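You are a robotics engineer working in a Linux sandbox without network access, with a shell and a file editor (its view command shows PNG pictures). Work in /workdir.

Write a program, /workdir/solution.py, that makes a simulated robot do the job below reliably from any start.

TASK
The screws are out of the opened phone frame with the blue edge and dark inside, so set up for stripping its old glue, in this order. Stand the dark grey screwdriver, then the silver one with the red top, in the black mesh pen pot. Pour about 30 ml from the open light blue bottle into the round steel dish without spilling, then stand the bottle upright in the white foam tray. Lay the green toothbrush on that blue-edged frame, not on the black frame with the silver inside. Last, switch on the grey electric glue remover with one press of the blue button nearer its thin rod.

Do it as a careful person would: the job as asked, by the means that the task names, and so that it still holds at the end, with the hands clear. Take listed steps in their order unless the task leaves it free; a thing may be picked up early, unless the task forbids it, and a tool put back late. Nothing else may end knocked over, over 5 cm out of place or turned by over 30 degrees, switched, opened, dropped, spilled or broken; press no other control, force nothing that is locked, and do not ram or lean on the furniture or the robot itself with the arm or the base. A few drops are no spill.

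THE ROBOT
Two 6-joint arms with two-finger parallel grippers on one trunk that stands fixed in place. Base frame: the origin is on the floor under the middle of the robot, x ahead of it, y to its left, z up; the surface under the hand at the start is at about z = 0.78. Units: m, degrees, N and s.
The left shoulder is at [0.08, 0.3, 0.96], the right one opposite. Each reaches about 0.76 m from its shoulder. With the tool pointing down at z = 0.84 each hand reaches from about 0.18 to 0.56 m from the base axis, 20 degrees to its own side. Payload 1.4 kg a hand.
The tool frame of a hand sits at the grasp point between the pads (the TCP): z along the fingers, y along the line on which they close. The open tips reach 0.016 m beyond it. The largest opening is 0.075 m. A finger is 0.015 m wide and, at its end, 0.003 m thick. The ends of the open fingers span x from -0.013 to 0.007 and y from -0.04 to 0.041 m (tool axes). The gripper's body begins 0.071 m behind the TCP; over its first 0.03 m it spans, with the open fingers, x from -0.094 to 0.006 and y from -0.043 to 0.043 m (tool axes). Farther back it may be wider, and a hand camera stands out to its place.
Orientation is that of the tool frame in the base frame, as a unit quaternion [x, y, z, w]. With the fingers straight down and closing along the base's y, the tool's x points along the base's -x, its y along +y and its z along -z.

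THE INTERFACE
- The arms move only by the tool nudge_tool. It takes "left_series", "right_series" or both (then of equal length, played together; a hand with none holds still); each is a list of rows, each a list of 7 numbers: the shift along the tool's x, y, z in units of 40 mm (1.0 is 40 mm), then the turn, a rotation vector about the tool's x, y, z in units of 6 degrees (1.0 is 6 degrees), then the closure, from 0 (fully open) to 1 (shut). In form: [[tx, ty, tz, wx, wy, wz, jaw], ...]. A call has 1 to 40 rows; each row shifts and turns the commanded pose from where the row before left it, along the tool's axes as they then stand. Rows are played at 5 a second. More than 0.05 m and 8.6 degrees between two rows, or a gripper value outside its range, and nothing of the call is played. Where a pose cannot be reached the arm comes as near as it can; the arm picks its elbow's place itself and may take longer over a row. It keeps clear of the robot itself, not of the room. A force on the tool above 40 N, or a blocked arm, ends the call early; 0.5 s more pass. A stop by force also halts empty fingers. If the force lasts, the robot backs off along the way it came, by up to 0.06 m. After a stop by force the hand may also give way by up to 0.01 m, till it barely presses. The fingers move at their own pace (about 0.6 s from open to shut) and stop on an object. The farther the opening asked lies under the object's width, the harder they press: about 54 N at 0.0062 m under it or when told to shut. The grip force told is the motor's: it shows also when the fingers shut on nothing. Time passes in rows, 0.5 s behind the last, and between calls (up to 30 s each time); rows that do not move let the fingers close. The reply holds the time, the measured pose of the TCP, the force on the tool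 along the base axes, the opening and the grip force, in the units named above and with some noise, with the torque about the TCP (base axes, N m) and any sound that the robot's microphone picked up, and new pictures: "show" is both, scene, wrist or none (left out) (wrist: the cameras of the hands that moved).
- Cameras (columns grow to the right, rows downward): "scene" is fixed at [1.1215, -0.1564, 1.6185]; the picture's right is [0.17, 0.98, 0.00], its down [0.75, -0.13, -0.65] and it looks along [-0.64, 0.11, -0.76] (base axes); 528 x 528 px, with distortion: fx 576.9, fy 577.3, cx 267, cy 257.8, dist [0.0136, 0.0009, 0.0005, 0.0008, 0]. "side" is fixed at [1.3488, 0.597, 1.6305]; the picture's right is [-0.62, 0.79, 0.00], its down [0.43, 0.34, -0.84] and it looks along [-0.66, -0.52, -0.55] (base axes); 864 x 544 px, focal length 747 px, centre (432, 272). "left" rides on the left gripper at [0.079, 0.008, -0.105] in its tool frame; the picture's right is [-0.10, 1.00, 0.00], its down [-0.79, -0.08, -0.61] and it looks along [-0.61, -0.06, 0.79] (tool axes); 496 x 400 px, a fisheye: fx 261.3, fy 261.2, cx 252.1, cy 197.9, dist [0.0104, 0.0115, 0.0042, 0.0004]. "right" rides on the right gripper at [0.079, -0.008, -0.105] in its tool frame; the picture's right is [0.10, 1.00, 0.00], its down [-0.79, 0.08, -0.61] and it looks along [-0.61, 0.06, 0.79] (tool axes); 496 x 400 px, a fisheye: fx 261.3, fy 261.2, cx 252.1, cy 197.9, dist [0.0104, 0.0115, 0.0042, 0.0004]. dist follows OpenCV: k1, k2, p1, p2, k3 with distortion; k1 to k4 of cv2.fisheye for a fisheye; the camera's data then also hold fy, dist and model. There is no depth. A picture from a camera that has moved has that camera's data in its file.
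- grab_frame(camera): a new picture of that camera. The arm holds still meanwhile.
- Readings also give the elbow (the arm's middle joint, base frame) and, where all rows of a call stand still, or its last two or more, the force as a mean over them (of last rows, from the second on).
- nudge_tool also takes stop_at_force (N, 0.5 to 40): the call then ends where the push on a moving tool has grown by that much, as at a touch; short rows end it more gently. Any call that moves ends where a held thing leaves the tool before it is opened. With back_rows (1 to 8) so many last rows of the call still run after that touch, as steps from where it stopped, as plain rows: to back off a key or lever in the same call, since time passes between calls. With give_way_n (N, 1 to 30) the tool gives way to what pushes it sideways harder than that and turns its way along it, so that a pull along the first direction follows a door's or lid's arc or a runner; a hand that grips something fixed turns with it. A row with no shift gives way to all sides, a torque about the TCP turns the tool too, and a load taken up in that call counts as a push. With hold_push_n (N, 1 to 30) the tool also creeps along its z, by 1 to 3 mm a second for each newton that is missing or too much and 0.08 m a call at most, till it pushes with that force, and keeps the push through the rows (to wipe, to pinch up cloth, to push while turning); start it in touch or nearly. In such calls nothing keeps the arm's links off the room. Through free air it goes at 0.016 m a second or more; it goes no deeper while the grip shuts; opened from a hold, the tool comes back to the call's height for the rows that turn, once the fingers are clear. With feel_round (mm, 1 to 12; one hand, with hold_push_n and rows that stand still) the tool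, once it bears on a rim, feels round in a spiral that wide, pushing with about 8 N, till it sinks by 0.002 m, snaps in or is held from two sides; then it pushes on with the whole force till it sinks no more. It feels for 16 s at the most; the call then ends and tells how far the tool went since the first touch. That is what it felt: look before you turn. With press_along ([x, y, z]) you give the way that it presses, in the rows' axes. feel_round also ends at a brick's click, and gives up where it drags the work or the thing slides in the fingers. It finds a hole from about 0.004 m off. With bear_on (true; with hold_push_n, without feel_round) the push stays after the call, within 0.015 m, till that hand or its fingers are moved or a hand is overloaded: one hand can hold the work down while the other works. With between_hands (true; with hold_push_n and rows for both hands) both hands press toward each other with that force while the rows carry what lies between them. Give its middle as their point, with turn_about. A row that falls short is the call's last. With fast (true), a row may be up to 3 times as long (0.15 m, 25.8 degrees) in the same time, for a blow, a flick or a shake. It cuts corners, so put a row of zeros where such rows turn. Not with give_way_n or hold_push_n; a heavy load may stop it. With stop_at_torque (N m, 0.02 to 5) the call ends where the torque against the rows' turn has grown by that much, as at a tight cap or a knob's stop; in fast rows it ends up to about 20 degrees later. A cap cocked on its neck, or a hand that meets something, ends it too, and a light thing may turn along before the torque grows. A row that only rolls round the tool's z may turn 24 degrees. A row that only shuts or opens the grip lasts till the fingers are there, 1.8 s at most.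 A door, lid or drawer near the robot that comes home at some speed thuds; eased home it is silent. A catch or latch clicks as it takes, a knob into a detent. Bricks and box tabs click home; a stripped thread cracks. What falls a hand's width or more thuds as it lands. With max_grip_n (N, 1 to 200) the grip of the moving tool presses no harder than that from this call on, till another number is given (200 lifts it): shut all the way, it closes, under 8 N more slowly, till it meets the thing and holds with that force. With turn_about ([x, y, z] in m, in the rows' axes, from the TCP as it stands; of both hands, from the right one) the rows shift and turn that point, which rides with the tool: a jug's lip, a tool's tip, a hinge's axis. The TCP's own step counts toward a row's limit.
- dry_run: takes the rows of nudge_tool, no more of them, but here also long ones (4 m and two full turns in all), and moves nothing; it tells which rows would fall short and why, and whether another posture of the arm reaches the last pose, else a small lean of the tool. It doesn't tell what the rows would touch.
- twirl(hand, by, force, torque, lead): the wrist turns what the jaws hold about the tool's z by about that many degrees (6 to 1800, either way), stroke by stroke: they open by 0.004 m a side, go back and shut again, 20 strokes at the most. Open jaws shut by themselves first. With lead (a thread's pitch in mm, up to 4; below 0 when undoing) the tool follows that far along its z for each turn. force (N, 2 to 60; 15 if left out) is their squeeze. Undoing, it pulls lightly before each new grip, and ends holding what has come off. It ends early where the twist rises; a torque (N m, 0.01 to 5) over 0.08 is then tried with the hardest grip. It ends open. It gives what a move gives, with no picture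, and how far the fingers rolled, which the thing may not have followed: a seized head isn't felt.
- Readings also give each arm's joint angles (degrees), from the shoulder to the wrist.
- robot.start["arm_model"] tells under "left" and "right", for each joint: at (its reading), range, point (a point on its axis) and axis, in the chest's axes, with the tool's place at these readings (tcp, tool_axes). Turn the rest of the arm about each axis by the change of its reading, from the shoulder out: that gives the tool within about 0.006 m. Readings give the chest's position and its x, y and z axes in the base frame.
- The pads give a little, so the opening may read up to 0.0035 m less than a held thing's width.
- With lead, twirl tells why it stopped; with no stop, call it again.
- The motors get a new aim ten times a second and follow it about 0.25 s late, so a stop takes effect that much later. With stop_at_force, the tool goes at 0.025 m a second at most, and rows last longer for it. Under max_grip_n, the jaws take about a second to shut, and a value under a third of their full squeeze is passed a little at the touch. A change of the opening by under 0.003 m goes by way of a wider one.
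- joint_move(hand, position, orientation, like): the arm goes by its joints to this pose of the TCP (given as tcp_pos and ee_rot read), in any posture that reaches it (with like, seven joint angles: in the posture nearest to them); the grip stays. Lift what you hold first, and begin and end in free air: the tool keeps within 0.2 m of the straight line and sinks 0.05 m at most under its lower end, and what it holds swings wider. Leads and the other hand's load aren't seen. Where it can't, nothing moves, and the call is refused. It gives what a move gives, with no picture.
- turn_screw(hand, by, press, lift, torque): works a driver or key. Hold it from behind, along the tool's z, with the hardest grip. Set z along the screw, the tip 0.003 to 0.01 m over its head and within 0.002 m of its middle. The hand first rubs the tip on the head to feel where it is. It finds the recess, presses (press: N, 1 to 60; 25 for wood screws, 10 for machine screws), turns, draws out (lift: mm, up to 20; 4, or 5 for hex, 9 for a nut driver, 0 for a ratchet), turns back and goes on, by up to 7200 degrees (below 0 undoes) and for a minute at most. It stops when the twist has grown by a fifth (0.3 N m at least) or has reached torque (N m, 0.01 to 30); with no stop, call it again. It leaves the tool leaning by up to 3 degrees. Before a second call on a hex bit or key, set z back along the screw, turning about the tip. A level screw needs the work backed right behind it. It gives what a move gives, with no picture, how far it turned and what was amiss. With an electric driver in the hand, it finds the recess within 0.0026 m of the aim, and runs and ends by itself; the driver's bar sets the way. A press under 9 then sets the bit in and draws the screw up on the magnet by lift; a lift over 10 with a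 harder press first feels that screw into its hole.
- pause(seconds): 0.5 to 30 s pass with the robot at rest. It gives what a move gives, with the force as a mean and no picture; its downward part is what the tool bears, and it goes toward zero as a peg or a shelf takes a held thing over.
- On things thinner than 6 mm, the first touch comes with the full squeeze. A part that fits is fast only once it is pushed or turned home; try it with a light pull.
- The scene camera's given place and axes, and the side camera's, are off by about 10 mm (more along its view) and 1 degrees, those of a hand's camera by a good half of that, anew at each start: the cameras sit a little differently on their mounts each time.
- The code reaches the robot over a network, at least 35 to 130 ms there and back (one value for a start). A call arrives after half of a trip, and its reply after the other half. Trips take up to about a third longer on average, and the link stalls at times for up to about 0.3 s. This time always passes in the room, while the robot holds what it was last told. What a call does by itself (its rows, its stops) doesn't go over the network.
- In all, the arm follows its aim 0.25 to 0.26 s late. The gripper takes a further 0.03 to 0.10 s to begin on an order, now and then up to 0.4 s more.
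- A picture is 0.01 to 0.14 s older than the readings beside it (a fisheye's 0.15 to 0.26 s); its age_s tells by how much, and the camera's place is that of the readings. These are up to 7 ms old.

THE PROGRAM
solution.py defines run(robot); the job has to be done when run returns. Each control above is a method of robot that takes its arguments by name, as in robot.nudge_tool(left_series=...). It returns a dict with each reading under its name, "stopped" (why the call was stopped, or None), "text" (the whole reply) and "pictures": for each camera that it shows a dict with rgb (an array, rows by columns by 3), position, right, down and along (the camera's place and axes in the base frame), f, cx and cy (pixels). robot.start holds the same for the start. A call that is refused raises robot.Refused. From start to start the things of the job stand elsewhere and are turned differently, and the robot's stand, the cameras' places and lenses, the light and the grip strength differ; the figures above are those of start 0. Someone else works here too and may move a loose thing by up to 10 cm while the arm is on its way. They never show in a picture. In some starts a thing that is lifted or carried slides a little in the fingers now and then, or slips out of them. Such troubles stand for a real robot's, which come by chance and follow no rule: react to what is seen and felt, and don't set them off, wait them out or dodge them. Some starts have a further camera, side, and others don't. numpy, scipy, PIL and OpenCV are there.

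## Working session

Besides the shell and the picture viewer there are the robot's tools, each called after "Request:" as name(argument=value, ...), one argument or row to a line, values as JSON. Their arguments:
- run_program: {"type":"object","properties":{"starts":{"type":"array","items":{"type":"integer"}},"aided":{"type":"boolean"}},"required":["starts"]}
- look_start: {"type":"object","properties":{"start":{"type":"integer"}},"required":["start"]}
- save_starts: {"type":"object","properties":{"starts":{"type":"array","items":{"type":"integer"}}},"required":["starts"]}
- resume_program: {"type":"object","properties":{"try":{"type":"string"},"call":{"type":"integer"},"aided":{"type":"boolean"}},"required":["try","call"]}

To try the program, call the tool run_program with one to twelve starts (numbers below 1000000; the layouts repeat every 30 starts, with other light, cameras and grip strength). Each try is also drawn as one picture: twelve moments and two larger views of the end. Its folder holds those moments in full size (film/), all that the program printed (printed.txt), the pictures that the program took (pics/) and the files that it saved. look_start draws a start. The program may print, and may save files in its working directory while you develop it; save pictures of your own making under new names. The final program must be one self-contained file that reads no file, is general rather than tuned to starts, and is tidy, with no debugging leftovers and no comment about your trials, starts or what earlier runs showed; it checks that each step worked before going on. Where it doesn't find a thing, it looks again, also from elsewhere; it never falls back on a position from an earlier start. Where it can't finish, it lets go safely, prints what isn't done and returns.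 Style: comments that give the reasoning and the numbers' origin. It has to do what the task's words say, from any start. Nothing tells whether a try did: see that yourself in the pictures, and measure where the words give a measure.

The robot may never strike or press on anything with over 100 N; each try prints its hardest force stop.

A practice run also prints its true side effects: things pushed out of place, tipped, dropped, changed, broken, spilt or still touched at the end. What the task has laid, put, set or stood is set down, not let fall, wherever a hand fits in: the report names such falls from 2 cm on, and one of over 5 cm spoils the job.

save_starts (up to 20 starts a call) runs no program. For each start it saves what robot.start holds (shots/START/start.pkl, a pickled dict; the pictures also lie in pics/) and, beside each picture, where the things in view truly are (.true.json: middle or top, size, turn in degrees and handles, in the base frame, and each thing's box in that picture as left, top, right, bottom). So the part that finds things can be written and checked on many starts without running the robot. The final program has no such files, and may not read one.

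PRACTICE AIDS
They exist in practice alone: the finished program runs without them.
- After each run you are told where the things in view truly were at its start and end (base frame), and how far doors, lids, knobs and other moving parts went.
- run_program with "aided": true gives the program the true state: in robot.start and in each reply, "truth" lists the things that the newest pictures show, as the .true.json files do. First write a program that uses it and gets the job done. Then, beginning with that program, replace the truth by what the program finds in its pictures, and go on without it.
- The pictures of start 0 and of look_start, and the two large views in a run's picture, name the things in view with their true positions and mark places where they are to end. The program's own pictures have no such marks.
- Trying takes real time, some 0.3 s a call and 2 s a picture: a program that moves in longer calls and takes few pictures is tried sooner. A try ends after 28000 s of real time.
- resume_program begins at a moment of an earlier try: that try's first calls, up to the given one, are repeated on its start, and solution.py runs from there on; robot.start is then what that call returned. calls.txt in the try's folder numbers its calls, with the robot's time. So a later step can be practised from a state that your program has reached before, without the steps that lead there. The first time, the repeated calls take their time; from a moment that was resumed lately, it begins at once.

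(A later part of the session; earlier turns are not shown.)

```bash
cd /workdir && cat src/a_geometry.py src/b_survey.py
```

```text
import cv2
import numpy as np
from scipy import ndimage, sparse
from scipy.sparse import csgraph
from scipy.sparse.linalg import spsolve
from scipy.spatial.transform import Rotation

BENCH = 0.78        # height of the work surface, from the robot's description
FULL_OPEN = 0.075   # the gripper's largest opening
UP = np.array([0.0, 0.0, 1.0])
SIDES = ("left", "right")


class Setback(Exception):
    """A step did not work out; the message tells why."""


# ---------------------------------------------------------------------------
# Geometry. A pose is a 4 x 4 matrix; most helpers take whole stacks of them.
# ---------------------------------------------------------------------------

def unit(v):
    v = np.asarray(v, float)
    return v / np.linalg.norm(v, axis=-1, keepdims=True)


def skew(v):
    half = np.zeros(v.shape[:-1] + (3, 3))
    half[..., 1, 0], half[..., 0, 2], half[..., 2, 1] = v[..., 2], v[..., 1], v[..., 0]
    return half - half.swapaxes(-1, -2)


def pose(rotation=np.eye(3), position=np.zeros(3)):
    rotation, position = np.asarray(rotation, float), np.asarray(position, float)
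    out = np.zeros(np.broadcast_shapes(rotation.shape[:-2], position.shape[:-1]) + (4, 4))
    out[..., :3, :3], out[..., :3, 3], out[..., 3, 3] = rotation, position, 1
    return out


def shift(x=0.0, y=0.0, z=0.0):
    return pose(position=np.stack(np.broadcast_arrays(x, y, z), -1))


def turn(axis, angle):
    """A turn by `angle` (radians) about the axis "x", "y" or "z", or about a unit vector."""
    k = skew(np.eye(3)["xyz".index(axis)] if isinstance(axis, str) else axis)
    angle = np.asarray(angle, float)[..., None, None]
    return pose(np.eye(3) + np.sin(angle) * k + (1 - np.cos(angle)) * (k @ k))


def twist(six):
    """The pose for a rotation vector followed by a position."""
    return pose(Rotation.from_rotvec(six[:3]).as_matrix(), six[3:])


def rotvec(frame):
    return Rotation.from_matrix(frame[..., :3, :3]).as_rotvec()


def inverse(frame):
    back = frame[..., :3, :3].swapaxes(-1, -2)
    return pose(back, -(back @ frame[..., :3, 3:])[..., 0])


def apply(frame, points):
    return points @ frame[..., :3, :3].swapaxes(-1, -2) + frame[..., None, :3, 3]


def from_axes(axes, position):
    """The pose with these (rounded) x, y and z axes."""
    u, _, v = np.linalg.svd(np.array(axes, float).T)
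    return pose(u @ v, position)


def blend(a, b, part):
    """The pose `part` of the way from a to b, along a straight line and the shortest turn."""
    swing = Rotation.from_rotvec(part * rotvec(inverse(a) @ b)).as_matrix()
    return pose(a[:3, :3] @ swing, a[:3, 3] + part * (b[:3, 3] - a[:3, 3]))


def heading(frame):
    """The direction of a frame's x axis, seen from above."""
    return np.arctan2(frame[..., 1, 0], frame[..., 0, 0])


def apart(a, b):
    return np.linalg.norm(a[..., :3, 3] - b[..., :3, 3], axis=-1)


def drift(a, b):
    """How far a thing has moved between two poses, at its worst end."""
    ends = np.array([[-0.06, 0, 0], [0.06, 0, 0]])
    return np.linalg.norm(apply(a, ends) - apply(b, ends), axis=-1).max(-1)


def combinations(*choices):
    """One flat array for each choice; together they list every combination."""
    return [grid.ravel() for grid in np.meshgrid(*choices, indexing="ij")]


DOWN = turn("y", np.pi)   # fingers straight down, closing along y


class Chain:
    """One arm's kinematics in the base frame, from the robot's own arm model."""

    JOINTS = [0, 1, 3, 4, 5, 6]   # the third of the seven listed joints does not exist on this arm

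    def __init__(self, start, side):
        model = start["arm_model"][side]
        chest = from_axes(start["chest axes"], start["chest position"])
        self.at = np.radians(model["at"])[self.JOINTS]
        self.limits = np.radians(model["range"])[self.JOINTS]
        self.points = apply(chest, np.array(model["point"])[self.JOINTS])
        self.axes = unit(np.array(model["axis"])[self.JOINTS]) @ chest[:3, :3].T
        self.home = chest @ from_axes(model["tool_axes"], model["tcp"])
        # The closed-form inverse needs the link sizes. They are read off in a square posture:
        # the arm ahead, the upper arm upright and the hand straight down.
        self.square = np.radians([0, 0, 90, 90, 90, 0])
        points, axes = self.joints(self.square)
        self.tool = self.forward(self.square)
        self.base, self.shoulder = points[0], points[1]
        self.upper, self.fore = points[2] - points[1], points[3] - points[2]
        self.drop = points[3, 2] - points[4, 2]
        self.wrist = apply(inverse(self.tool), np.array([[*points[5, :2], points[4, 2]]]))[0]
        self.signs = np.sign([axes[0, 2], axes[4, 0], axes[5, 2]])

    def links(self, q):
        """How each link is displaced from the model's posture."""
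        out, total = [], np.eye(4)
        for j in range(6):
            step = turn(self.axes[j], q[..., j] - self.at[j])
            step[..., :3, 3] = self.points[j] - step[..., :3, :3] @ self.points[j]
            total = total @ step
            out.append(total)
        return np.stack(out, -3)

    def forward(self, q):
        return self.links(q)[..., 5, :, :] @ self.home

    def joints(self, q):
        """A point on each joint's axis, and the axis."""
        links = self.links(q)
        return (apply(links, self.points[:, None])[..., 0, :],
                (links[..., :3, :3] @ self.axes[..., None])[..., 0])

    def outreach(self, q):
        """How far the wrist lies ahead of the base's axis; over it, the arm would have to whirl round."""
        shoulder, elbow, pitch = np.moveaxis(np.cumsum((q - self.square)[..., 1:4], -1), -1, 0)
        return (self.shoulder[0] - self.base[0] - self.drop * np.sin(pitch)
                + sum(link[0] * np.cos(angle) + link[2] * np.sin(angle)
                      for link, angle in ((self.upper, shoulder), (self.fore, elbow))))

    def backward(self, tool):
        """Joint angles, elbow up, for a tool pose; NaN where the arm is too short."""
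        wrist = apply(tool, self.wrist[None])[..., 0, :] - self.base
        bearing = np.arctan2(wrist[..., 1], wrist[..., 0])
        local = turn("z", -bearing) @ tool
        pitch = np.arctan2(local[..., 0, 2], local[..., 2, 2]) % (2 * np.pi)
        yaw = np.arcsin(np.clip(local[..., 1, 2], -1, 1))
        rest = turn("x", -yaw) @ turn("y", np.pi - pitch) @ local @ inverse(self.tool)
        roll = np.arctan2(rest[..., 1, 0], rest[..., 0, 0])
        offset = self.shoulder - self.base
        out = np.hypot(wrist[..., 0], wrist[..., 1]) - offset[0] - self.drop * np.sin(pitch)
        high = wrist[..., 2] - offset[2] - self.drop * np.cos(pitch)
        a, b = np.linalg.norm(self.upper), np.linalg.norm(self.fore)
        with np.errstate(invalid="ignore"):
            bend = np.arccos((out ** 2 + high ** 2 - a * a - b * b) / (2 * a * b))
        lean = np.arctan2(out, high) - np.arctan2(b * np.sin(bend), a + b * np.cos(bend))
        shoulder = lean - np.arctan2(self.upper[0], self.upper[2])
        elbow = lean + bend - np.arctan2(self.fore[0], self.fore[2]) - shoulder
        return self.square + np.stack([bearing * self.signs[0], shoulder, elbow,
                                       pitch - np.pi - shoulder - elbow,
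                                       yaw * self.signs[1], roll * self.signs[2]], -1)


# ---------------------------------------------------------------------------
# The hand's shape, in the tool frame
# ---------------------------------------------------------------------------

TIP = 0.016   # how far the fingertips reach beyond the TCP
# A finger is a triangular plate with its straight edge on the camera's side. Sections of it,
# measured in the hand cameras' pictures: z, the x of its slanted edge, its thickness.
FINGER = np.array([[TIP, -0.004, 0.003], [0.004, -0.012, 0.004], [-0.016, -0.026, 0.009],
                   [-0.039, -0.048, 0.017], [-0.052, -0.066, 0.024], [-0.060, -0.094, 0.025]])
FINGER_EDGE = 0.006


def finger_points(opening, sign, count=12):
    """Points on the four long edges of one finger and down the middle of its back."""
    z = np.linspace(TIP, FINGER[-1, 0], count)
    slant, thick = (np.interp(-z, -FINGER[:, 0], FINGER[:, k]) for k in (1, 2))
    edge = np.full(count, FINGER_EDGE)
    lines = [(edge, 0 * z), (slant, 0 * z), (edge, thick), (slant, thick / 2), ((edge + slant) / 2, thick)]
    return np.vstack([np.c_[x, sign * (opening / 2 + y), z] for x, y in lines])


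# ---------------------------------------------------------------------------
# Pictures, and the self-calibration that makes all cameras and both arms agree
# ---------------------------------------------------------------------------

ORANGE = np.array([190.0, 126.0, 66.0])   # the bench's colour, to which all pictures are balanced


def colour(darkest, lightest, red, blue):
    """A range of colours: of brightness, and of log(red / green) and log(blue / green)."""
    low, high = np.array([np.log([darkest + 4, lightest + 4]), red, blue], np.float32).T
    return [((low + high) / 2, (high - low) / 2)]


def likeness(tones, ranges):
    """1 well inside one of these ranges of colours, 0.5 on its border and 0 far outside."""
    away = [np.square(np.square((tones[..., :3] - middle) / half)).sum(-1) for middle, half in ranges]
    return 1 / (1 + np.square(np.min(away, 0)))


# Read off balanced pictures, in which grey looks a little blue.
BARE = colour(35, 330, (0.28, 0.53), (-0.88, -0.38))
GROUND = BARE + colour(35, 130, (0.52, 0.95), (-0.1, 0.36))   # the bench or its dark red work mat
DARK = colour(4, 125, (-0.48, 0.27), (-0.32, 0.45))
BLACK = colour(-2, 62, (-2.0, 0.4), (-0.4, 1.6))
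STEEL = colour(50, 450, (-0.42, 0.26), (-0.32, 0.40))
SILVER = colour(75, 450, (-0.38, 0.18), (-0.22, 0.38))
CAP = colour(85, 450, (-0.38, 0.3), (-0.22, 0.38))
WHITE = colour(135, 400, (-0.32, 0.10), (-0.15, 0.28))
RED = colour(15, 190, (0.58, 2.6), (-0.35, 1.3))
CRIMSON = colour(25, 260, (0.55, 2.6), (0.32, 1.4))   # bluer than the mat
GREEN = colour(70, 330, (-0.70, 0.06), (-0.40, 0.03))
LIGHT_BLUE = colour(22, 260, (-1.3, -0.2), (0.08, 0.62))
BLUE = colour(50, 260, (-1.0, -0.15), (0.24, 0.9))


class View:
    """One picture with its lens and its pose. The survey keeps `frame` corrected."""

    def __init__(self, camera, picture, tool=None, opening=0.0):
        self.camera, self.lens = camera, picture
        self.told = from_axes([picture[k] for k in ("right", "down", "along")], picture["position"])
        self.frame = self.told
        self.told_tool = self.tool = tool     # the hand's pose, for a hand camera
        self.wobble = np.zeros(6)             # what the arm's error model leaves unexplained
        self.usable = self._usable(opening)
        # Cameras differ in gain and colour cast, so each picture is balanced on the orange bench.
        smooth = cv2.GaussianBlur(picture["rgb"].astype(np.float32), (0, 0), 0.6)
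        red, green, blue = np.moveaxis(smooth, -1, 0)
        warm = (red > 70) & (green > 0.45 * red) & (green < 0.82 * red) & (blue < 0.7 * green)
        gain = ORANGE / np.median(smooth[warm], 0) if warm.sum() > 500 else 1
        self.smooth = (smooth * gain).astype(np.float32)
        red, green, blue = np.moveaxis(np.log(self.smooth + 4), -1, 0)
        # Brightness and hue apart, so that shade changes only the first; then where the room is seen.
        self.tones = np.dstack([(red + green + blue) / 3, red - green, blue - green, self.usable])
        self.bench, self.ground = ((likeness(self.tones, shade) > 0.5) * self.usable for shade in (BARE, GROUND))

    @property
    def eye(self):
        return self.frame[:3, 3]

    def pixels(self, points):
        """Where these points of the base frame lie in the picture."""
        frame = self.frame.astype(points.dtype)
        x, y, z = np.moveaxis((points - frame[:3, 3]) @ frame[:3, :3], -1, 0)
        k = [float(value) for value in self.lens.get("dist", np.zeros(5))]
        if self.lens.get("model") == "fisheye":
            r = np.sqrt(x * x + y * y) + 1e-9
            angle = np.arctan2(r, z)
            a2 = angle * angle
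            scale = angle * (1 + a2 * (k[0] + a2 * (k[1] + a2 * (k[2] + a2 * k[3])))) / r
            u, v = x * scale, y * scale
        else:
            x, y = x / np.maximum(z, 0.01), y / np.maximum(z, 0.01)
            r2 = x * x + y * y
            scale = 1 + r2 * (k[0] + r2 * (k[1] + r2 * k[4]))
            u = x * scale + 2 * k[2] * x * y + k[3] * (r2 + 2 * x * x)
            v = y * scale + 2 * k[3] * x * y + k[2] * (r2 + 2 * y * y)
        return np.stack([self.lens["f"] * u + self.lens["cx"],
                         self.lens.get("fy", self.lens["f"]) * v + self.lens["cy"]], -1)

    def detail(self, points):
        """How much this view counts at a point: its pixels per square millimetre of bench."""
        line = self.eye - points
        return 1e-6 * self.lens["f"] ** 2 * (0.3 + 0.7 * abs(unit(line)[..., 2])) / (line ** 2).sum(-1)

    def sample(self, image, points):
        """The values of a picture-sized array at these points; zero outside the picture."""
        where = self.pixels(points).astype(np.float32)
        where = where.reshape(-1, where.shape[-2], 2)
        values = np.concatenate([cv2.remap(image, where[i:i + 30000], None, cv2.INTER_LINEAR)
                                 for i in range(0, len(where), 30000)])   # OpenCV's size limit
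        return values.reshape(points.shape[:-1] + image.shape[2:])

    def hide(self, shape):
        """Leave out of all fits what lies behind these balls (rows of x, y, z and radius)."""
        lines = shape[:, :3] - self.eye
        far = np.linalg.norm(lines, axis=1)
        ahead = lines @ self.frame[:3, 2] > 0.3 * far
        shown = np.ones(self.usable.shape, np.float32)
        for centre, radius in zip(self.pixels(shape[ahead, :3]), self.lens["f"] * shape[ahead, 3] / far[ahead]):
            cv2.circle(shown, tuple(int(k) for k in centre), int(1.2 * radius) + 3, 0, -1)
        self.tones[..., 3] *= shown
        self.ground = self.ground * shown
        return self

    def _usable(self, opening):
        """1 where the picture shows the room, 0 on its own hand and in the fisheye's dark corners."""
        height, width = self.lens["rgb"].shape[:2]
        usable = np.ones((height, width), np.float32)
        if self.tool is not None:
            parts = [finger_points(opening, sign) for sign in (-1, 1)]
            outlines = [self.pixels(apply(self.tool, part)) for part in parts]
            base = np.vstack(outlines)[:, 1].max() - 0.12 * height   # the body fills the rest below
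            for outline in outlines:
                cv2.fillConvexPoly(usable, cv2.convexHull(outline.astype(np.int32)), 0)
            usable[int(base):] = 0
            rows, columns = np.indices(usable.shape)
            usable[np.hypot(columns - width / 2, rows - height / 2) > 0.57 * width] = 0
            # The camera sits up to some 8 mm off its nominal place, which is about 18 px on the fingers.
            usable = cv2.erode(usable, cv2.getStructuringElement(cv2.MORPH_ELLIPSE, (37, 37)))
        return usable


def plan_grid(xs, ys, z):
    return np.stack(np.broadcast_arrays(xs[:, None], ys[None, :], z), -1)


class Survey:
    """Bundle adjustment of all pictures, with the arms' errors among the unknowns.

    The arms are read 2 to 6 degrees off, but nearly all of that is one fixed offset in each joint.
    Small patches on the bench are matched from picture to picture, and the joint offsets and all
    cameras' mounts are solved for. That brings hands and cameras to agree within 1 to 2 mm.
    """

    # Expected size of each unknown (radians, m), from the robot's description.
    JOINT, HAND_MOUNT, FIXED_MOUNT = [0.05] * 6, [0.008] * 3 + [0.004] * 3, [0.02] * 3 + [0.012] * 3
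    WOBBLE = [0.0025] * 3 + [0.0007] * 3   # play and sag, which the offsets do not explain
    TIPS = np.array([[0.004, -0.0395, TIP], [0.004, 0.0395, TIP]])   # the open fingers' very ends
    HALF = 10                              # a patch has 2 * HALF + 1 cells a side

    def __init__(self, chains):
        self.chains = chains
        self.offsets = {side: np.zeros(6) for side in SIDES}
        self.mounts = {camera: np.zeros(6) for camera in (*SIDES, "scene", "side")}
        self.views = []
        self.marks = np.zeros((0, 3))   # the patches' places
        self.sources = []               # for each: the view that it is cut from, and its ray there
        self.bare = []                  # for each: whether it is a speck on the bare bench
        self.sightings = {}             # (view number, mark number) -> ray in the camera's frame
        self.tips = {}                  # side -> a view of its camera, and the open fingertips' pixels

    def correct(self, side, told):
        """The true pose of a tool that is read at `told`."""
        chain = self.chains[side]
        q = chain.backward(told)
        if np.isnan(q).any():
            return told
        return chain.forward(q + self.offsets[side]) @ inverse(chain.forward(q)) @ told

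    def place(self, view):
        """Set a view's pose from the present calibration."""
        if view.tool is None:
            view.frame = view.told.copy()
        else:
            view.tool = self.correct(view.camera, view.told_tool)
            view.frame = view.tool @ inverse(view.told_tool) @ view.told
        view.frame = view.frame @ twist(self.mounts[view.camera] + view.wobble)
        return view

    def add(self, view):
        """Tie a new picture to the earlier ones and improve the calibration with it."""
        tied = {v for v, _ in self.sightings}
        known = sum(v.camera == view.camera for i, v in enumerate(self.views) if i in tied)
        self.views.append(self.place(view))
        new, old = len(self.views) - 1, len(self.marks)
        if old:
            if known < 4:   # 6 degrees at 0.5 m and a slant are some 8 cm on the bench
                self._match(new, range(old), cell=0.002, reach=40)
                self._solve([30, 15, 8, 4, 2, 2])
            self._match(new, range(old), cell=0.0013, reach=9)
            self._solve([4, 2, 1])
        self._spawn(new)
        for other in range(new):
            self._match(other, range(old, len(self.marks)), cell=0.0013, reach=7)
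        if old:
            self._solve([2, 1, 1])
        return view

    def find_tips(self, views):
        """Find the open fingertips in a hand's pictures; that fixes the camera against its fingers."""
        view = views[0]
        # The fingers are dark in every picture, while the background is bright in at least one.
        brightest = np.max([v.smooth[..., 0] for v in views], 0)
        found = []
        for u, v in view.pixels(apply(view.tool, self.TIPS)).astype(int):
            crop = cv2.resize(brightest[v - 25:v + 35, u - 25:u + 25], None, fx=4, fy=4)
            parts, _ = ndimage.label(crop < (crop.min() + np.percentile(crop, 80)) / 2)
            rows, columns = np.nonzero(parts == np.bincount(parts[-1], minlength=2)[1:].argmax() + 1)
            end = rows < rows.min(initial=0x7fff) + 8
            if not 20 < end.sum() < 300 or rows.min() == 0:   # no slim tip stands out
                return
            found.append([u - 25 + (columns[end].mean() - 1.5) / 4, v - 25 + (rows.min() - 2) / 4])
        self.tips[view.camera] = view, np.array(found)
        self._solve([2, 1, 1])

    def _tip_terms(self):
        """The fingertips' misses and their slopes, as rows of the least-squares problem."""
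        slopes, misses = np.zeros((4 * len(SIDES), 6 * len(self._unknowns()))), np.zeros(4 * len(SIDES))
        for k, side in enumerate(SIDES):
            if side in self.tips:
                view, found = self.tips[side]
                tips = apply(view.frame @ twist(view.wobble) @ inverse(view.frame) @ view.tool, self.TIPS)
                seen = view.pixels(tips)
                misses[4 * k:4 * k + 4] = (seen - found).ravel()
                for i, nudge in enumerate(1e-4 * np.eye(6)):
                    moved = apply(view.frame @ twist(-nudge) @ inverse(view.frame), tips)
                    slopes[4 * k:4 * k + 4, 6 * (2 + k) + i] = (view.pixels(moved) - seen).ravel() / 1e-4
        trust = 2 / (1 + misses ** 2 / 25)   # good to half a pixel, unless something else was found
        return slopes * trust[:, None], misses * trust

    def _patches(self, view, centres, cell, half):
        """Top views round these points; the rectifying makes far-apart viewpoints comparable."""
        steps = cell * np.arange(-half, half + 1)
        patches = view.sample(view.smooth, centres[:, None, None] + plan_grid(steps, steps, 0))
        return [cv2.GaussianBlur(patch, (0, 0), 0.0014 / cell) for patch in patches]

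    @staticmethod
    def _sees(view, points, margin):
        """Whether a square round each point is in plain view, and not too far off or slanted."""
        square = points[:, None] + margin * plan_grid(np.arange(-1, 2), np.arange(-1, 2), 0).reshape(-1, 3)
        line = view.eye - points
        steep = line[:, 2] > 0.42 * np.linalg.norm(line, axis=1)
        return steep & (view.sample(view.usable, square).min(1) > 0.5)

    def _match(self, number, marks, cell, reach):
        view, marks = self.views[number], np.array(marks, int)
        if len(marks):
            marks = marks[self._sees(view, self.marks[marks], 0.012)]
        for m in marks:
            source, ray = self.sources[m]
            self.sightings.pop((number, m), None)
            line = source.frame[:3, :3] @ ray
            centre = source.eye + line * (self.marks[m, 2] - source.eye[2]) / line[2]
            patch = self._patches(source, centre[None], cell, self.HALF)[0]
            window = self._patches(view, self.marks[m][None], cell, self.HALF + reach)[0]
            score = cv2.matchTemplate(window, patch, cv2.TM_CCOEFF_NORMED)
            i, j = np.unravel_index(score.argmax(), score.shape)
            if score[i, j] < 0.8 or min(i, j) == 0 or max(i, j) == 2 * reach:
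                continue
            fine = [(a - c) / (2 * (a + c - 2 * b) - 1e-9)
                    for a, b, c in (score[i - 1:i + 2, j], score[i, j - 1:j + 2])]
            found = self.marks[m] + cell * np.array([i + fine[0] - reach, j + fine[1] - reach, 0])
            self.sightings[number, m] = unit((found - view.eye) @ view.frame[:3, :3])

    def _spawn(self, number):
        """Make new marks from the corners in this view that no mark accounts for yet."""
        view, cell = self.views[number], 0.002
        xs, ys = np.arange(0.05, 0.9, cell), np.arange(-0.85, 0.85, cell)
        grid = plan_grid(xs, ys, BENCH + 0.004)
        top = cv2.GaussianBlur(view.sample(view.smooth, grid), (0, 0), 0.8)
        bench = view.sample(view.bench, grid)
        free = self._sees(view, grid[::2, ::2].reshape(-1, 3), 0.016).reshape(grid[::2, ::2].shape[:2])
        free = cv2.resize(free.astype(np.uint8), bench.shape[::-1], interpolation=cv2.INTER_NEAREST)
        free &= cv2.blur(bench, (61, 61)) > 0.15   # on the bench, not on the floor beside it
        for v, m in self.sightings:
            if v == number:
                x, y, _ = self.marks[m]
                cv2.circle(free, (int((y - ys[0]) / cell), int((x - xs[0]) / cell)), 8, 0, -1)
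        corners = cv2.goodFeaturesToTrack(top.mean(2), 150 if number == 0 else 50, 0.01, 8,
                                          mask=free, blockSize=5)
        for j, i in ([] if corners is None else corners[:, 0].astype(int)):
            ray = unit((grid[i, j] - view.eye) @ view.frame[:3, :3])
            self.sightings[number, len(self.marks)] = ray
            self.marks = np.vstack([self.marks, grid[i, j]])
            self.sources.append((view, ray))
            self.bare.append(bench[max(i - 6, 0):i + 7, max(j - 6, 0):j + 7].mean() > 0.85)

    def _unknowns(self):
        """All calibration vectors, each with its expected size."""
        return ([(self.offsets[side], self.JOINT) for side in SIDES]
                + [(mount, self.HAND_MOUNT if camera in SIDES else self.FIXED_MOUNT)
                   for camera, mount in self.mounts.items()]
                + [(view.wobble, self.WOBBLE if view.camera in SIDES else [1e-6] * 6) for view in self.views])

    def _view_slopes(self):
        """How each view turns and shifts, in the base frame, with each unknown."""
        slopes = sparse.lil_matrix((6 * len(self.views), 6 * len(self._unknowns())))
        for i, view in enumerate(self.views):
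            rows, own = slice(6 * i, 6 * i + 6), np.kron(np.eye(2), view.frame[:3, :3])
            blocks = {2 + list(self.mounts).index(view.camera): own, 2 + len(self.mounts) + i: own}
            if view.camera in SIDES:
                chain = self.chains[view.camera]
                points, axes = chain.joints(np.nan_to_num(chain.backward(view.tool)))
                blocks[SIDES.index(view.camera)] = np.c_[axes, np.cross(axes, view.eye - points)].T
            for k, block in blocks.items():
                slopes[rows, 6 * k:6 * k + 6] = block
        return slopes.tocsr()

    def _solve(self, tolerances):
        """Gauss-Newton steps. Each discounts the sightings that miss by more than its tolerance (px)."""
        vi, mi = np.array(list(self.sightings)).T
        rays = np.array(list(self.sightings.values()))
        across = unit(np.cross(rays, [0, 1, 0]))
        focal = np.array([view.lens["f"] for view in self.views])[vi, None, None]
        across = np.stack([across, np.cross(rays, across)], 1) * focal
        columns = np.c_[6 * vi[:, None] + np.arange(6), 6 * len(self.views) + 3 * mi[:, None] + np.arange(3)]
        where = np.repeat(np.arange(2 * len(vi)), 9), np.repeat(columns, 2, 0).ravel()
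        unknowns, bare = self._unknowns(), np.array(self.bare)
        for tolerance in tolerances:
            frames = np.array([view.frame for view in self.views])[vi]
            line = self.marks[mi] - frames[:, :3, 3]
            far = np.linalg.norm(line, axis=1)[:, None]
            slope = across @ frames[:, :3, :3].swapaxes(1, 2) / far[..., None]
            miss = (slope @ line[..., None])[..., 0]
            slope -= miss[..., None] * (line / far ** 2)[:, None]
            weight = 1 / tolerance / (1 + (miss ** 2).sum(1) / tolerance ** 2)
            entries = np.concatenate([slope @ skew(line), -slope, slope], 2) * weight[:, None, None]
            jacobian = sparse.csr_matrix((entries.ravel(), where),
                                         (2 * len(vi), 6 * len(self.views) + self.marks.size))
            jacobian = jacobian @ sparse.block_diag([self._view_slopes(), sparse.eye(self.marks.size)])
            tip_slopes, tip_misses = self._tip_terms()
            tip_slopes = np.pad(tip_slopes, ((0, 0), (0, self.marks.size)))
            jacobian = sparse.vstack([jacobian, sparse.csr_matrix(tip_slopes)])
            misses = np.r_[(miss * weight[:, None]).ravel(), tip_misses]
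            # Specks lie on the bench itself; other marks mostly on flat things, some higher.
            rise = self.marks[:, 2] - BENCH - np.where(bare, 0.0005, 0.006)
            spread = np.hypot(np.where(bare, 0.002, 0.01), 1.5 * rise)
            stiffness = np.r_[np.concatenate([size for _, size in unknowns]),
                              np.c_[np.full((len(rise), 2), 0.3), spread].ravel()] ** -2
            away = np.r_[np.concatenate([value for value, _ in unknowns]),
                         np.c_[np.zeros((len(rise), 2)), rise].ravel()]
            step = -spsolve((jacobian.T @ jacobian + sparse.diags(stiffness)).tocsc(),
                            jacobian.T @ misses + stiffness * away)
            for k, (value, _) in enumerate(unknowns):
                value += step[6 * k:6 * k + 6]
            self.marks += step[6 * len(unknowns):].reshape(-1, 3)
            for view in self.views:
                self.place(view)
        self.agreeing = np.bincount(vi[np.linalg.norm(miss, axis=1) < 1.5], minlength=len(self.views))
```

```bash
cd /workdir && cat src/c_motion.py
```

```text
# ---------------------------------------------------------------------------
# What the arms must keep clear of
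# ---------------------------------------------------------------------------

def balls(points, radius):
    """Rows of x, y, z and radius: the form in which all moving shapes are checked."""
    points = np.asarray(points, float)
    return np.concatenate([points, np.broadcast_to(radius, points.shape[:-1])[..., None]], -1)


def carried(frame, shape):
    """A shape of balls given in a frame, in the base frame."""
    return balls(apply(frame, shape[..., :3]), shape[..., 3])


def gap_between(a, b):
    """The least gap between two shapes (or stacks of shapes) of balls."""
    apart = np.linalg.norm(a[..., :, None, :3] - b[..., None, :, :3], axis=-1)
    return (apart - a[..., :, None, 3] - b[..., None, :, 3]).min((-1, -2))


def gap_to_tube(shape, centre, radius, height, wall):
    """The least gap to an upright tube on the bench; a wall as thick as the radius makes it solid."""
    aside = abs(np.linalg.norm(shape[..., :2] - centre[:2], axis=-1) - (radius - wall / 2)) - wall / 2
    above = shape[..., 2] - BENCH - height
    outside = np.hypot(np.maximum(aside, 0), np.maximum(above, 0))
    return (outside + np.minimum(np.maximum(aside, above), 0) - shape[..., 3]).min(-1)


def soft_least(terms):
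    """Close to the least of the terms, but it also gains a little from each of the others."""
    return np.where(terms.min(0) > 0, (np.maximum(terms, 1e-6) ** -4).sum(0) ** -0.25, terms.min(0))


class Room:
    """A cautious height map of the bench, plus the tall things of the job as exact shapes."""

    CELL = 0.008
    FLAT, TALLEST = 0.025, 0.26   # phones and tools lying down; a spray can

    def __init__(self):
        self.xs, self.ys = np.arange(-0.1, 1.0, self.CELL), np.arange(-0.95, 0.95, self.CELL)
        self.zs = np.arange(0, self.TALLEST + 0.1, self.CELL)
        # name -> centre, radius, height, wall; the first is the post in the middle of the beam
        self.tubes = {"post": (np.zeros(2), 0.05, 1.0, 0.05)}
        self.shapes = {}   # name -> balls
        self.set_heights(np.full((len(self.xs), len(self.ys)), self.TALLEST))

    def carve(self, views):
        """Wherever a camera sees the bench or its mat through a point, that point is free."""
        levels = self.zs[self.zs < self.TALLEST]
        grid = plan_grid(self.xs, self.ys, BENCH)
        hull, votes = np.full(grid.shape[:2], self.TALLEST), np.zeros(grid.shape[:2], int)
        for view in views:
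            ground = cv2.erode(view.ground, np.ones((3, 3)))
            free = np.array([view.sample(ground, grid + z * UP) > 0.9 for z in levels])
            hull = np.minimum(hull, np.where(free.any(0), levels[free.argmax(0)], self.TALLEST))
            votes += free[0]
        # Beside the bench no bench is seen either, but nothing stands there.
        top = np.zeros(votes.shape, np.uint8)
        seen = cv2.erode((votes >= 2).astype(np.uint8), np.ones((3, 3)))
        cv2.fillConvexPoly(top, cv2.convexHull(cv2.findNonZero(seen)), 1)
        hull = ndimage.grey_opening(hull * top, 3)
        # Over a flat thing the carving leaves a tent, which rises no steeper than the cameras look
        # down. Only what is steeper or higher than that counts as tall.
        inward = ndimage.distance_transform_edt(hull > 0, sampling=self.CELL)
        tall = ndimage.binary_dilation(hull > np.minimum(0.045 + inward, 0.12), iterations=5)
        self.set_heights(np.where(tall, hull, np.minimum(hull, self.FLAT)))

    def set_heights(self, heights):
        self.heights = heights
        solid = self.zs <= heights[..., None]
        self.distance = ndimage.distance_transform_edt(~solid, sampling=self.CELL).astype(np.float32)

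    def note_tube(self, name, centre, radius, height, wall):
        """Keep an exact shape for this thing, in place of its coarse outline in the height map."""
        self.tubes[name] = centre, radius, height, wall
        near = np.hypot(self.xs[:, None] - centre[0], self.ys - centre[1]) < radius + 0.03
        if self.heights[near].max(initial=0) > self.FLAT:
            self.set_heights(np.where(near, np.minimum(self.heights, self.FLAT), self.heights))

    def gap(self, shape, skip=(), over=0.0):
        """The least gap of a shape to the room; the height map counts only from `over` upward."""
        cells = (shape[..., :3] - [self.xs[0], self.ys[0], BENCH - over]) / self.CELL
        distance = ndimage.map_coordinates(self.distance, np.moveaxis(cells, -1, 0), order=1, mode="nearest")
        gaps = [(distance - shape[..., 3]).min(-1)]
        gaps += [gap_to_tube(shape, *tube) for name, tube in self.tubes.items() if name not in skip]
        gaps += [gap_between(shape, other) for name, other in self.shapes.items() if name not in skip]
        return np.min(gaps, 0)


# ---------------------------------------------------------------------------
# One arm: its moves are planned in true poses and sent in the poses that it reads
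# ---------------------------------------------------------------------------

# The gripper's body, its motors, and the camera on its stalk (tool frame).
HAND = np.vstack([balls(np.stack(combinations([-0.082, -0.044, -0.006], [-0.032, 0, 0.032], -0.08), 1), 0.017),
                  [[-0.044, 0, -0.115, 0.035], [-0.044, 0, -0.165, 0.04], [-0.085, 0, -0.105, 0.02],
                   [0.035, 0, -0.118, 0.012], [0.083, 0, -0.112, 0.026]]])
# Two corners of the beam that carries the arms, with the berth that the robot gives it (by dry runs).
BEAM = np.array([[-0.17, -0.45, 0.6], [0.175, 0.45, 0.875]])
NOTHING = np.zeros((0, 4))
# Paces, as metres and degrees in a row.
STEADY, LOADED, GENTLE, CREEP = (0.04, 8.0), (0.025, 5.0), (0.012, 3.0), (0.006, 1.5)
SAFE_TILT = np.radians(56)   # the bottle's narrow neck keeps even a full load in up to about 70 degrees


class Arm:
    def __init__(self, robot, side, survey, room):
        self.robot, self.side, self.survey, self.room = robot, side, survey, room
        self.chain, self.reply = survey.chains[side], robot.start
        self.other = None
        self.aim = self.told             # the commanded pose, which the rows add up from
        self.opening = self.width        # the commanded opening
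        self.random = np.random.default_rng(0)
        self.carry(None)

    def carry(self, thing, hold=np.eye(4)):
        """Note what the hand holds, and that thing's pose in the tool frame."""
        self.thing, self.hold = thing, hold
        self.load = carried(hold, thing.shape) if thing else NOTHING

    # -- readings

    @property
    def told(self):
        return pose(Rotation.from_quat(self.reply[self.side + "_ee_rot"]).as_matrix(),
                    self.reply[self.side + "_tcp_pos"])

    @property
    def tool(self):
        return self.survey.correct(self.side, self.told)

    @property
    def q(self):
        return np.radians(self.reply[self.side + "_joint angles"])[Chain.JOINTS] + self.survey.offsets[self.side]

    @property
    def width(self):
        return self.reply[self.side + "_grip_width"]

    def look(self):
        """A picture from this hand, once it is at rest (the pictures are up to 0.26 s old)."""
        self.send([self.aim], show="wrist")
        picture = self.reply["pictures"][self.side]
        view = self.survey.place(View(self.side, picture, self.told, self.width))
        return view.hide(np.vstack([carried(self.tool, self.load), self.other.bulk()]))

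    def bulk(self):
        """Balls that cover the whole arm and its load."""
        fingers = balls(np.vstack([finger_points(self.width, sign, 6) for sign in (-1, 1)]), 0.008)
        return np.vstack([self.limbs(self.q), carried(self.tool, np.vstack([HAND, fingers, self.load]))])

    # -- checks on postures; q may be a whole stack of them

    def slack(self, q):
        """How far (radians) the joints stay from their ends and from the postures where they jump."""
        told = q - self.survey.offsets[self.side]
        low = self.chain.limits[:, 0].copy()
        low[2] = np.radians(25)   # the arm is fully stretched at 14 degrees
        ends = np.minimum(told - low, self.chain.limits[:, 1] - told).min(-1)
        return np.nan_to_num(np.minimum(ends, 5 * (self.chain.outreach(told) - 0.04)), nan=-1)

    def limbs(self, q):
        """Balls along the upper arm and the forearm, and for the wrist's motor."""
        points, _ = self.chain.joints(q)
        wrist = apply(self.chain.forward(q), self.chain.wrist[None])[..., 0, :]
        part = np.linspace(0, 1, 5)[:, None]
        runs = [points[..., k, None, :] * (1 - part) + points[..., k + 1, None, :] * part for k in (1, 2)]
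        return balls(np.concatenate([*runs, (wrist + 1.7 * (points[..., 4, :] - wrist))[..., None, :]], -2), 0.04)

    def gaps(self, q, opening=None, load=None, skip=(), working=False):
        """The least gaps of the arm, the hand, and the fingers with the load; below 0 where the robot would balk.

        When `working`, the fingers and the load may come down among flat things (up to 4 cm).
        """
        tool, limbs = self.chain.forward(q), self.limbs(q)
        opening, load = self.width if opening is None else opening, self.load if load is None else load
        fingers = balls(np.vstack([finger_points(opening, sign, 10) for sign in (-1, 1)]), 0.0)
        hand, slim = carried(tool, HAND), np.concatenate([carried(tool, fingers), carried(tool, load)], -2)
        whole = np.concatenate([hand, slim[..., ::7, :], limbs[..., -1:, :]], -2)
        to_beam = np.linalg.norm(whole[..., :3] - np.clip(whole[..., :3], *BEAM), axis=-1) - whole[..., 3]
        own = np.min([to_beam.min(-1), gap_between(whole, limbs[..., :4, :]) - 0.02,
                      gap_between(whole[..., len(HAND) - 1:-1, :], limbs[..., 4:9, :]) - 0.015], 0)
        others = np.vstack([self.other.limbs(self.other.q), carried(self.other.tool, HAND[-5:]),
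                            carried(self.other.tool, np.array([[0, 0, -0.02, 0.05]]))])
        arm = np.minimum(self.room.gap(limbs[..., 4:, :]),
                         gap_between(np.concatenate([whole, limbs[..., 4:, :]], -2), others) - 0.02)
        return np.array([np.where(own > 0, arm, np.minimum(arm, own)), self.room.gap(hand),
                         self.room.gap(slim, skip, 0.04 if working else 0.0)])

    def gap(self, q, opening=None):
        """The least gap of all; below 0 also where an open bottle in the hand would lean too far."""
        gap = self.gaps(q, opening).min(0)
        if self.thing and self.thing.spills:
            margin = (self.chain.forward(q) @ self.hold)[..., 2, 2] - np.cos(SAFE_TILT)
            gap = np.where(margin > 0, gap, np.minimum(gap, 0.2 * margin))
        return gap

    def merit(self, legs):
        """How good each of many plans is: 0 is barely possible and 1 is comfortable.

        A leg is: tool poses (plans, steps, 4, 4), the opening, the load, and the things to be touched.
        """
        postures = [self.chain.backward(leg[0]) for leg in legs]
        slack = np.min([self.slack(q).min(-1) for q in postures], 0)
        merit = slack - 10
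        possible = np.flatnonzero(slack > 0.03)[:500]
        for part in (possible[i:i + 100] for i in range(0, len(possible), 100)):
            terms = [slack[None, part] / 0.2]
            for q, (_, opening, load, skip) in zip(postures, legs):
                gaps = self.gaps(q[part], opening, load if load.ndim == 2 else load[part, None], skip, True)
                terms.append(np.maximum(gaps.min(-1), -0.1) / [[0.03], [0.02], [0.014]])
            merit[part] = soft_least(np.vstack(terms))
        return merit

    # -- moves

    def rows(self, aims):
        """The rows that lead from the present commanded pose through these."""
        steps = inverse(np.array([self.aim, *aims[:-1]])) @ np.array(aims)
        closure = np.full(len(steps), np.clip(1 - self.opening / FULL_OPEN, 0, 1))
        return {self.side + "_series": np.c_[steps[:, :3, 3] / 0.04, np.degrees(rotvec(steps)) / 6, closure].tolist()}

    def send(self, aims, **options):
        """Play one row for each of these commanded poses."""
        for i in range(0, len(aims), 40):
            self.reply = self.robot.nudge_tool(**self.rows(aims[i:i + 40]), **options)
            self.aim = aims[i:i + 40][-1]
            trouble = self.reply["stopped"] or next((key for key in self.reply if "out of reach" in key), None)
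            # The soft joints trail by up to 13 mm and 2.2 degrees. More means that the robot has
            # held the arm back to keep it clear of itself, which it does without a word.
            if apart(self.told, self.aim) > 0.024 or np.linalg.norm(rotvec(inverse(self.told) @ self.aim)) > 0.065:
                trouble = trouble or "held back"
            if trouble:
                self.regain_aim()
                raise Setback(f"the {self.side} arm did not finish its move ({trouble})")

    def regain_aim(self):
        """After a stop the commanded pose is unknown; a move to where the hand is sets it anew."""
        self.aim = self.told
        try:
            self.reply = self.robot.joint_move(
                hand=self.side, position=list(self.reply[self.side + "_tcp_pos"]),
                orientation=list(self.reply[self.side + "_ee_rot"]), like=list(self.reply[self.side + "_joint angles"]))
        except self.robot.Refused:
            pass

    def aims(self, postures, pace):
        """Commanded poses through these true postures, in steps no longer than the pace."""
        told = np.vstack([self.chain.backward(self.aim), postures - self.survey.offsets[self.side]])
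        told[0] = np.where(np.isnan(told[0]), told[1], told[0])
        dense = np.vstack([np.linspace(a, b, 2 + int(abs(b - a).max() / 0.02))[1:] for a, b in zip(told, told[1:])])
        dense = np.vstack([told[0], dense])
        tools = self.chain.forward(dense)
        steps = inverse(tools[:-1]) @ tools[1:]
        effort = np.max([np.linalg.norm(steps[:, :3, 3], axis=1) / pace[0],
                         np.degrees(np.linalg.norm(rotvec(steps), axis=1)) / pace[1],
                         np.degrees(abs(np.diff(dense, axis=0)).max(1)) / (1.5 * pace[1])], 0)
        effort = np.r_[0, np.cumsum(effort + 1e-9)]
        marks = np.linspace(0, effort[-1], int(np.ceil(effort[-1])) + 1)[1:]
        return self.chain.forward(np.stack([np.interp(marks, effort, joint) for joint in dense.T], 1))

    def drive(self, postures, pace=STEADY, **options):
        self.send(self.aims(postures, pace), **options)

    def allowed(self, postures):
        """Whether the robot's own check against meeting itself passes this path."""
        aims = self.aims(postures, STEADY)
        aims = aims[np.unique(np.linspace(0, len(aims) - 1, 40).astype(int))]
        return not any("fall short" in key for key in self.robot.dry_run(**self.rows(aims)))

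    def line(self, goal, pace=STEADY, **options):
        """Go straight to a true pose."""
        start = self.tool
        postures = self.chain.backward(np.array([blend(start, goal, part) for part in np.linspace(0, 1, 9)[1:]]))
        if self.slack(postures[-1]) < -0.02 or np.isnan(postures).any():
            raise Setback(f"the {self.side} arm cannot follow its path")
        self.drive(postures, pace, **options)

    def settle(self, goal, within=0.001):
        """The soft joints stop some millimetres short; aim beyond the goal until the hand is there."""
        wanted = self.chain.backward(goal)
        for _ in range(5):
            aim = self.chain.backward(self.aim) + 0.85 * (wanted - self.chain.backward(self.tool))
            lead = np.linalg.norm((self.chain.forward(aim) - self.chain.forward(wanted - self.survey.offsets[self.side]))[:3, 3])
            # Friction and sag make up 12 mm at most; a longer lead would be pressing on something.
            if np.linalg.norm((self.tool - goal)[:3, 3]) < within or not lead < 0.016:
                break
            self.drive([aim + self.survey.offsets[self.side]], GENTLE)
        return np.linalg.norm((self.tool - goal)[:3, 3])

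    def travel(self, goal):
        """Go to a true pose by a path of postures that keeps clear of everything."""
        start, end = self.q, self.chain.backward(goal)
        if self.slack(end) < 0:
            raise Setback(f"the {self.side} arm cannot reach its goal")
        ends = self.gap(np.array([start, end]))

        def berth(a, b):
            """The least gap on an edge; leaving and arriving at a tight spot does not count."""
            run = np.linspace(a, b, 3 + int(abs(b - a).max() / 0.04))
            gaps, tools = self.gap(run), self.chain.forward(run)
            excused = np.min([ends[k] - 0.004 + 0.15 * apart(tools, tool) for k, tool in enumerate((self.tool, goal))], 0)
            return gaps[gaps < excused].min(initial=1) if self.slack(run[1:]).min() > -0.02 else -1

        # A roadmap of postures: above and behind both ends, then ever more scattered ones.
        nodes = [self.chain.backward(shift(z=rise) @ tool @ shift(z=-back)) for tool in (self.tool, goal)
                 for rise, back in ((0.05, 0), (0.11, 0), (0.04, 0.05))]
        nodes, berths = [start, end] + [q for q in nodes if self.slack(q) > 0], {}
        for wanted, scatter in zip(np.geomspace(0.03, 0.01, 14), np.linspace(0.1, 0.45, 14)):
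            lengths = abs(np.array(nodes)[:, None] - nodes).max(-1) + 0.1
            while True:   # edges are checked only once they lie on the shortest route
                for edge, gap in berths.items():
                    lengths[edge] *= gap >= wanted
                before = csgraph.dijkstra(lengths, indices=0, return_predecessors=True)[1]
                if before[1] < 0:
                    break
                route = [1]
                while route[0]:
                    route.insert(0, before[route[0]])
                unchecked = [edge for edge in zip(route, route[1:]) if edge not in berths]
                if not unchecked:
                    return self.drive(np.array(nodes)[route[1:]], LOADED if self.thing else STEADY)
                berths[unchecked[-1]] = berth(*(nodes[k] for k in unchecked[-1]))
            more = start + self.random.random((80, 1)) * (end - start)
            more += scatter * self.random.normal([0, -0.7, 0, -0.4, 0, 0], 1, more.shape)
            more = more[self.slack(more) > 0.05]
            nodes += list(more[self.gap(more) > 0.035][:3])
        raise Setback(f"the {self.side} arm finds no clear path")

    def grip(self, opening, **options):
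        self.opening = opening
        self.send([self.aim], **options)
```

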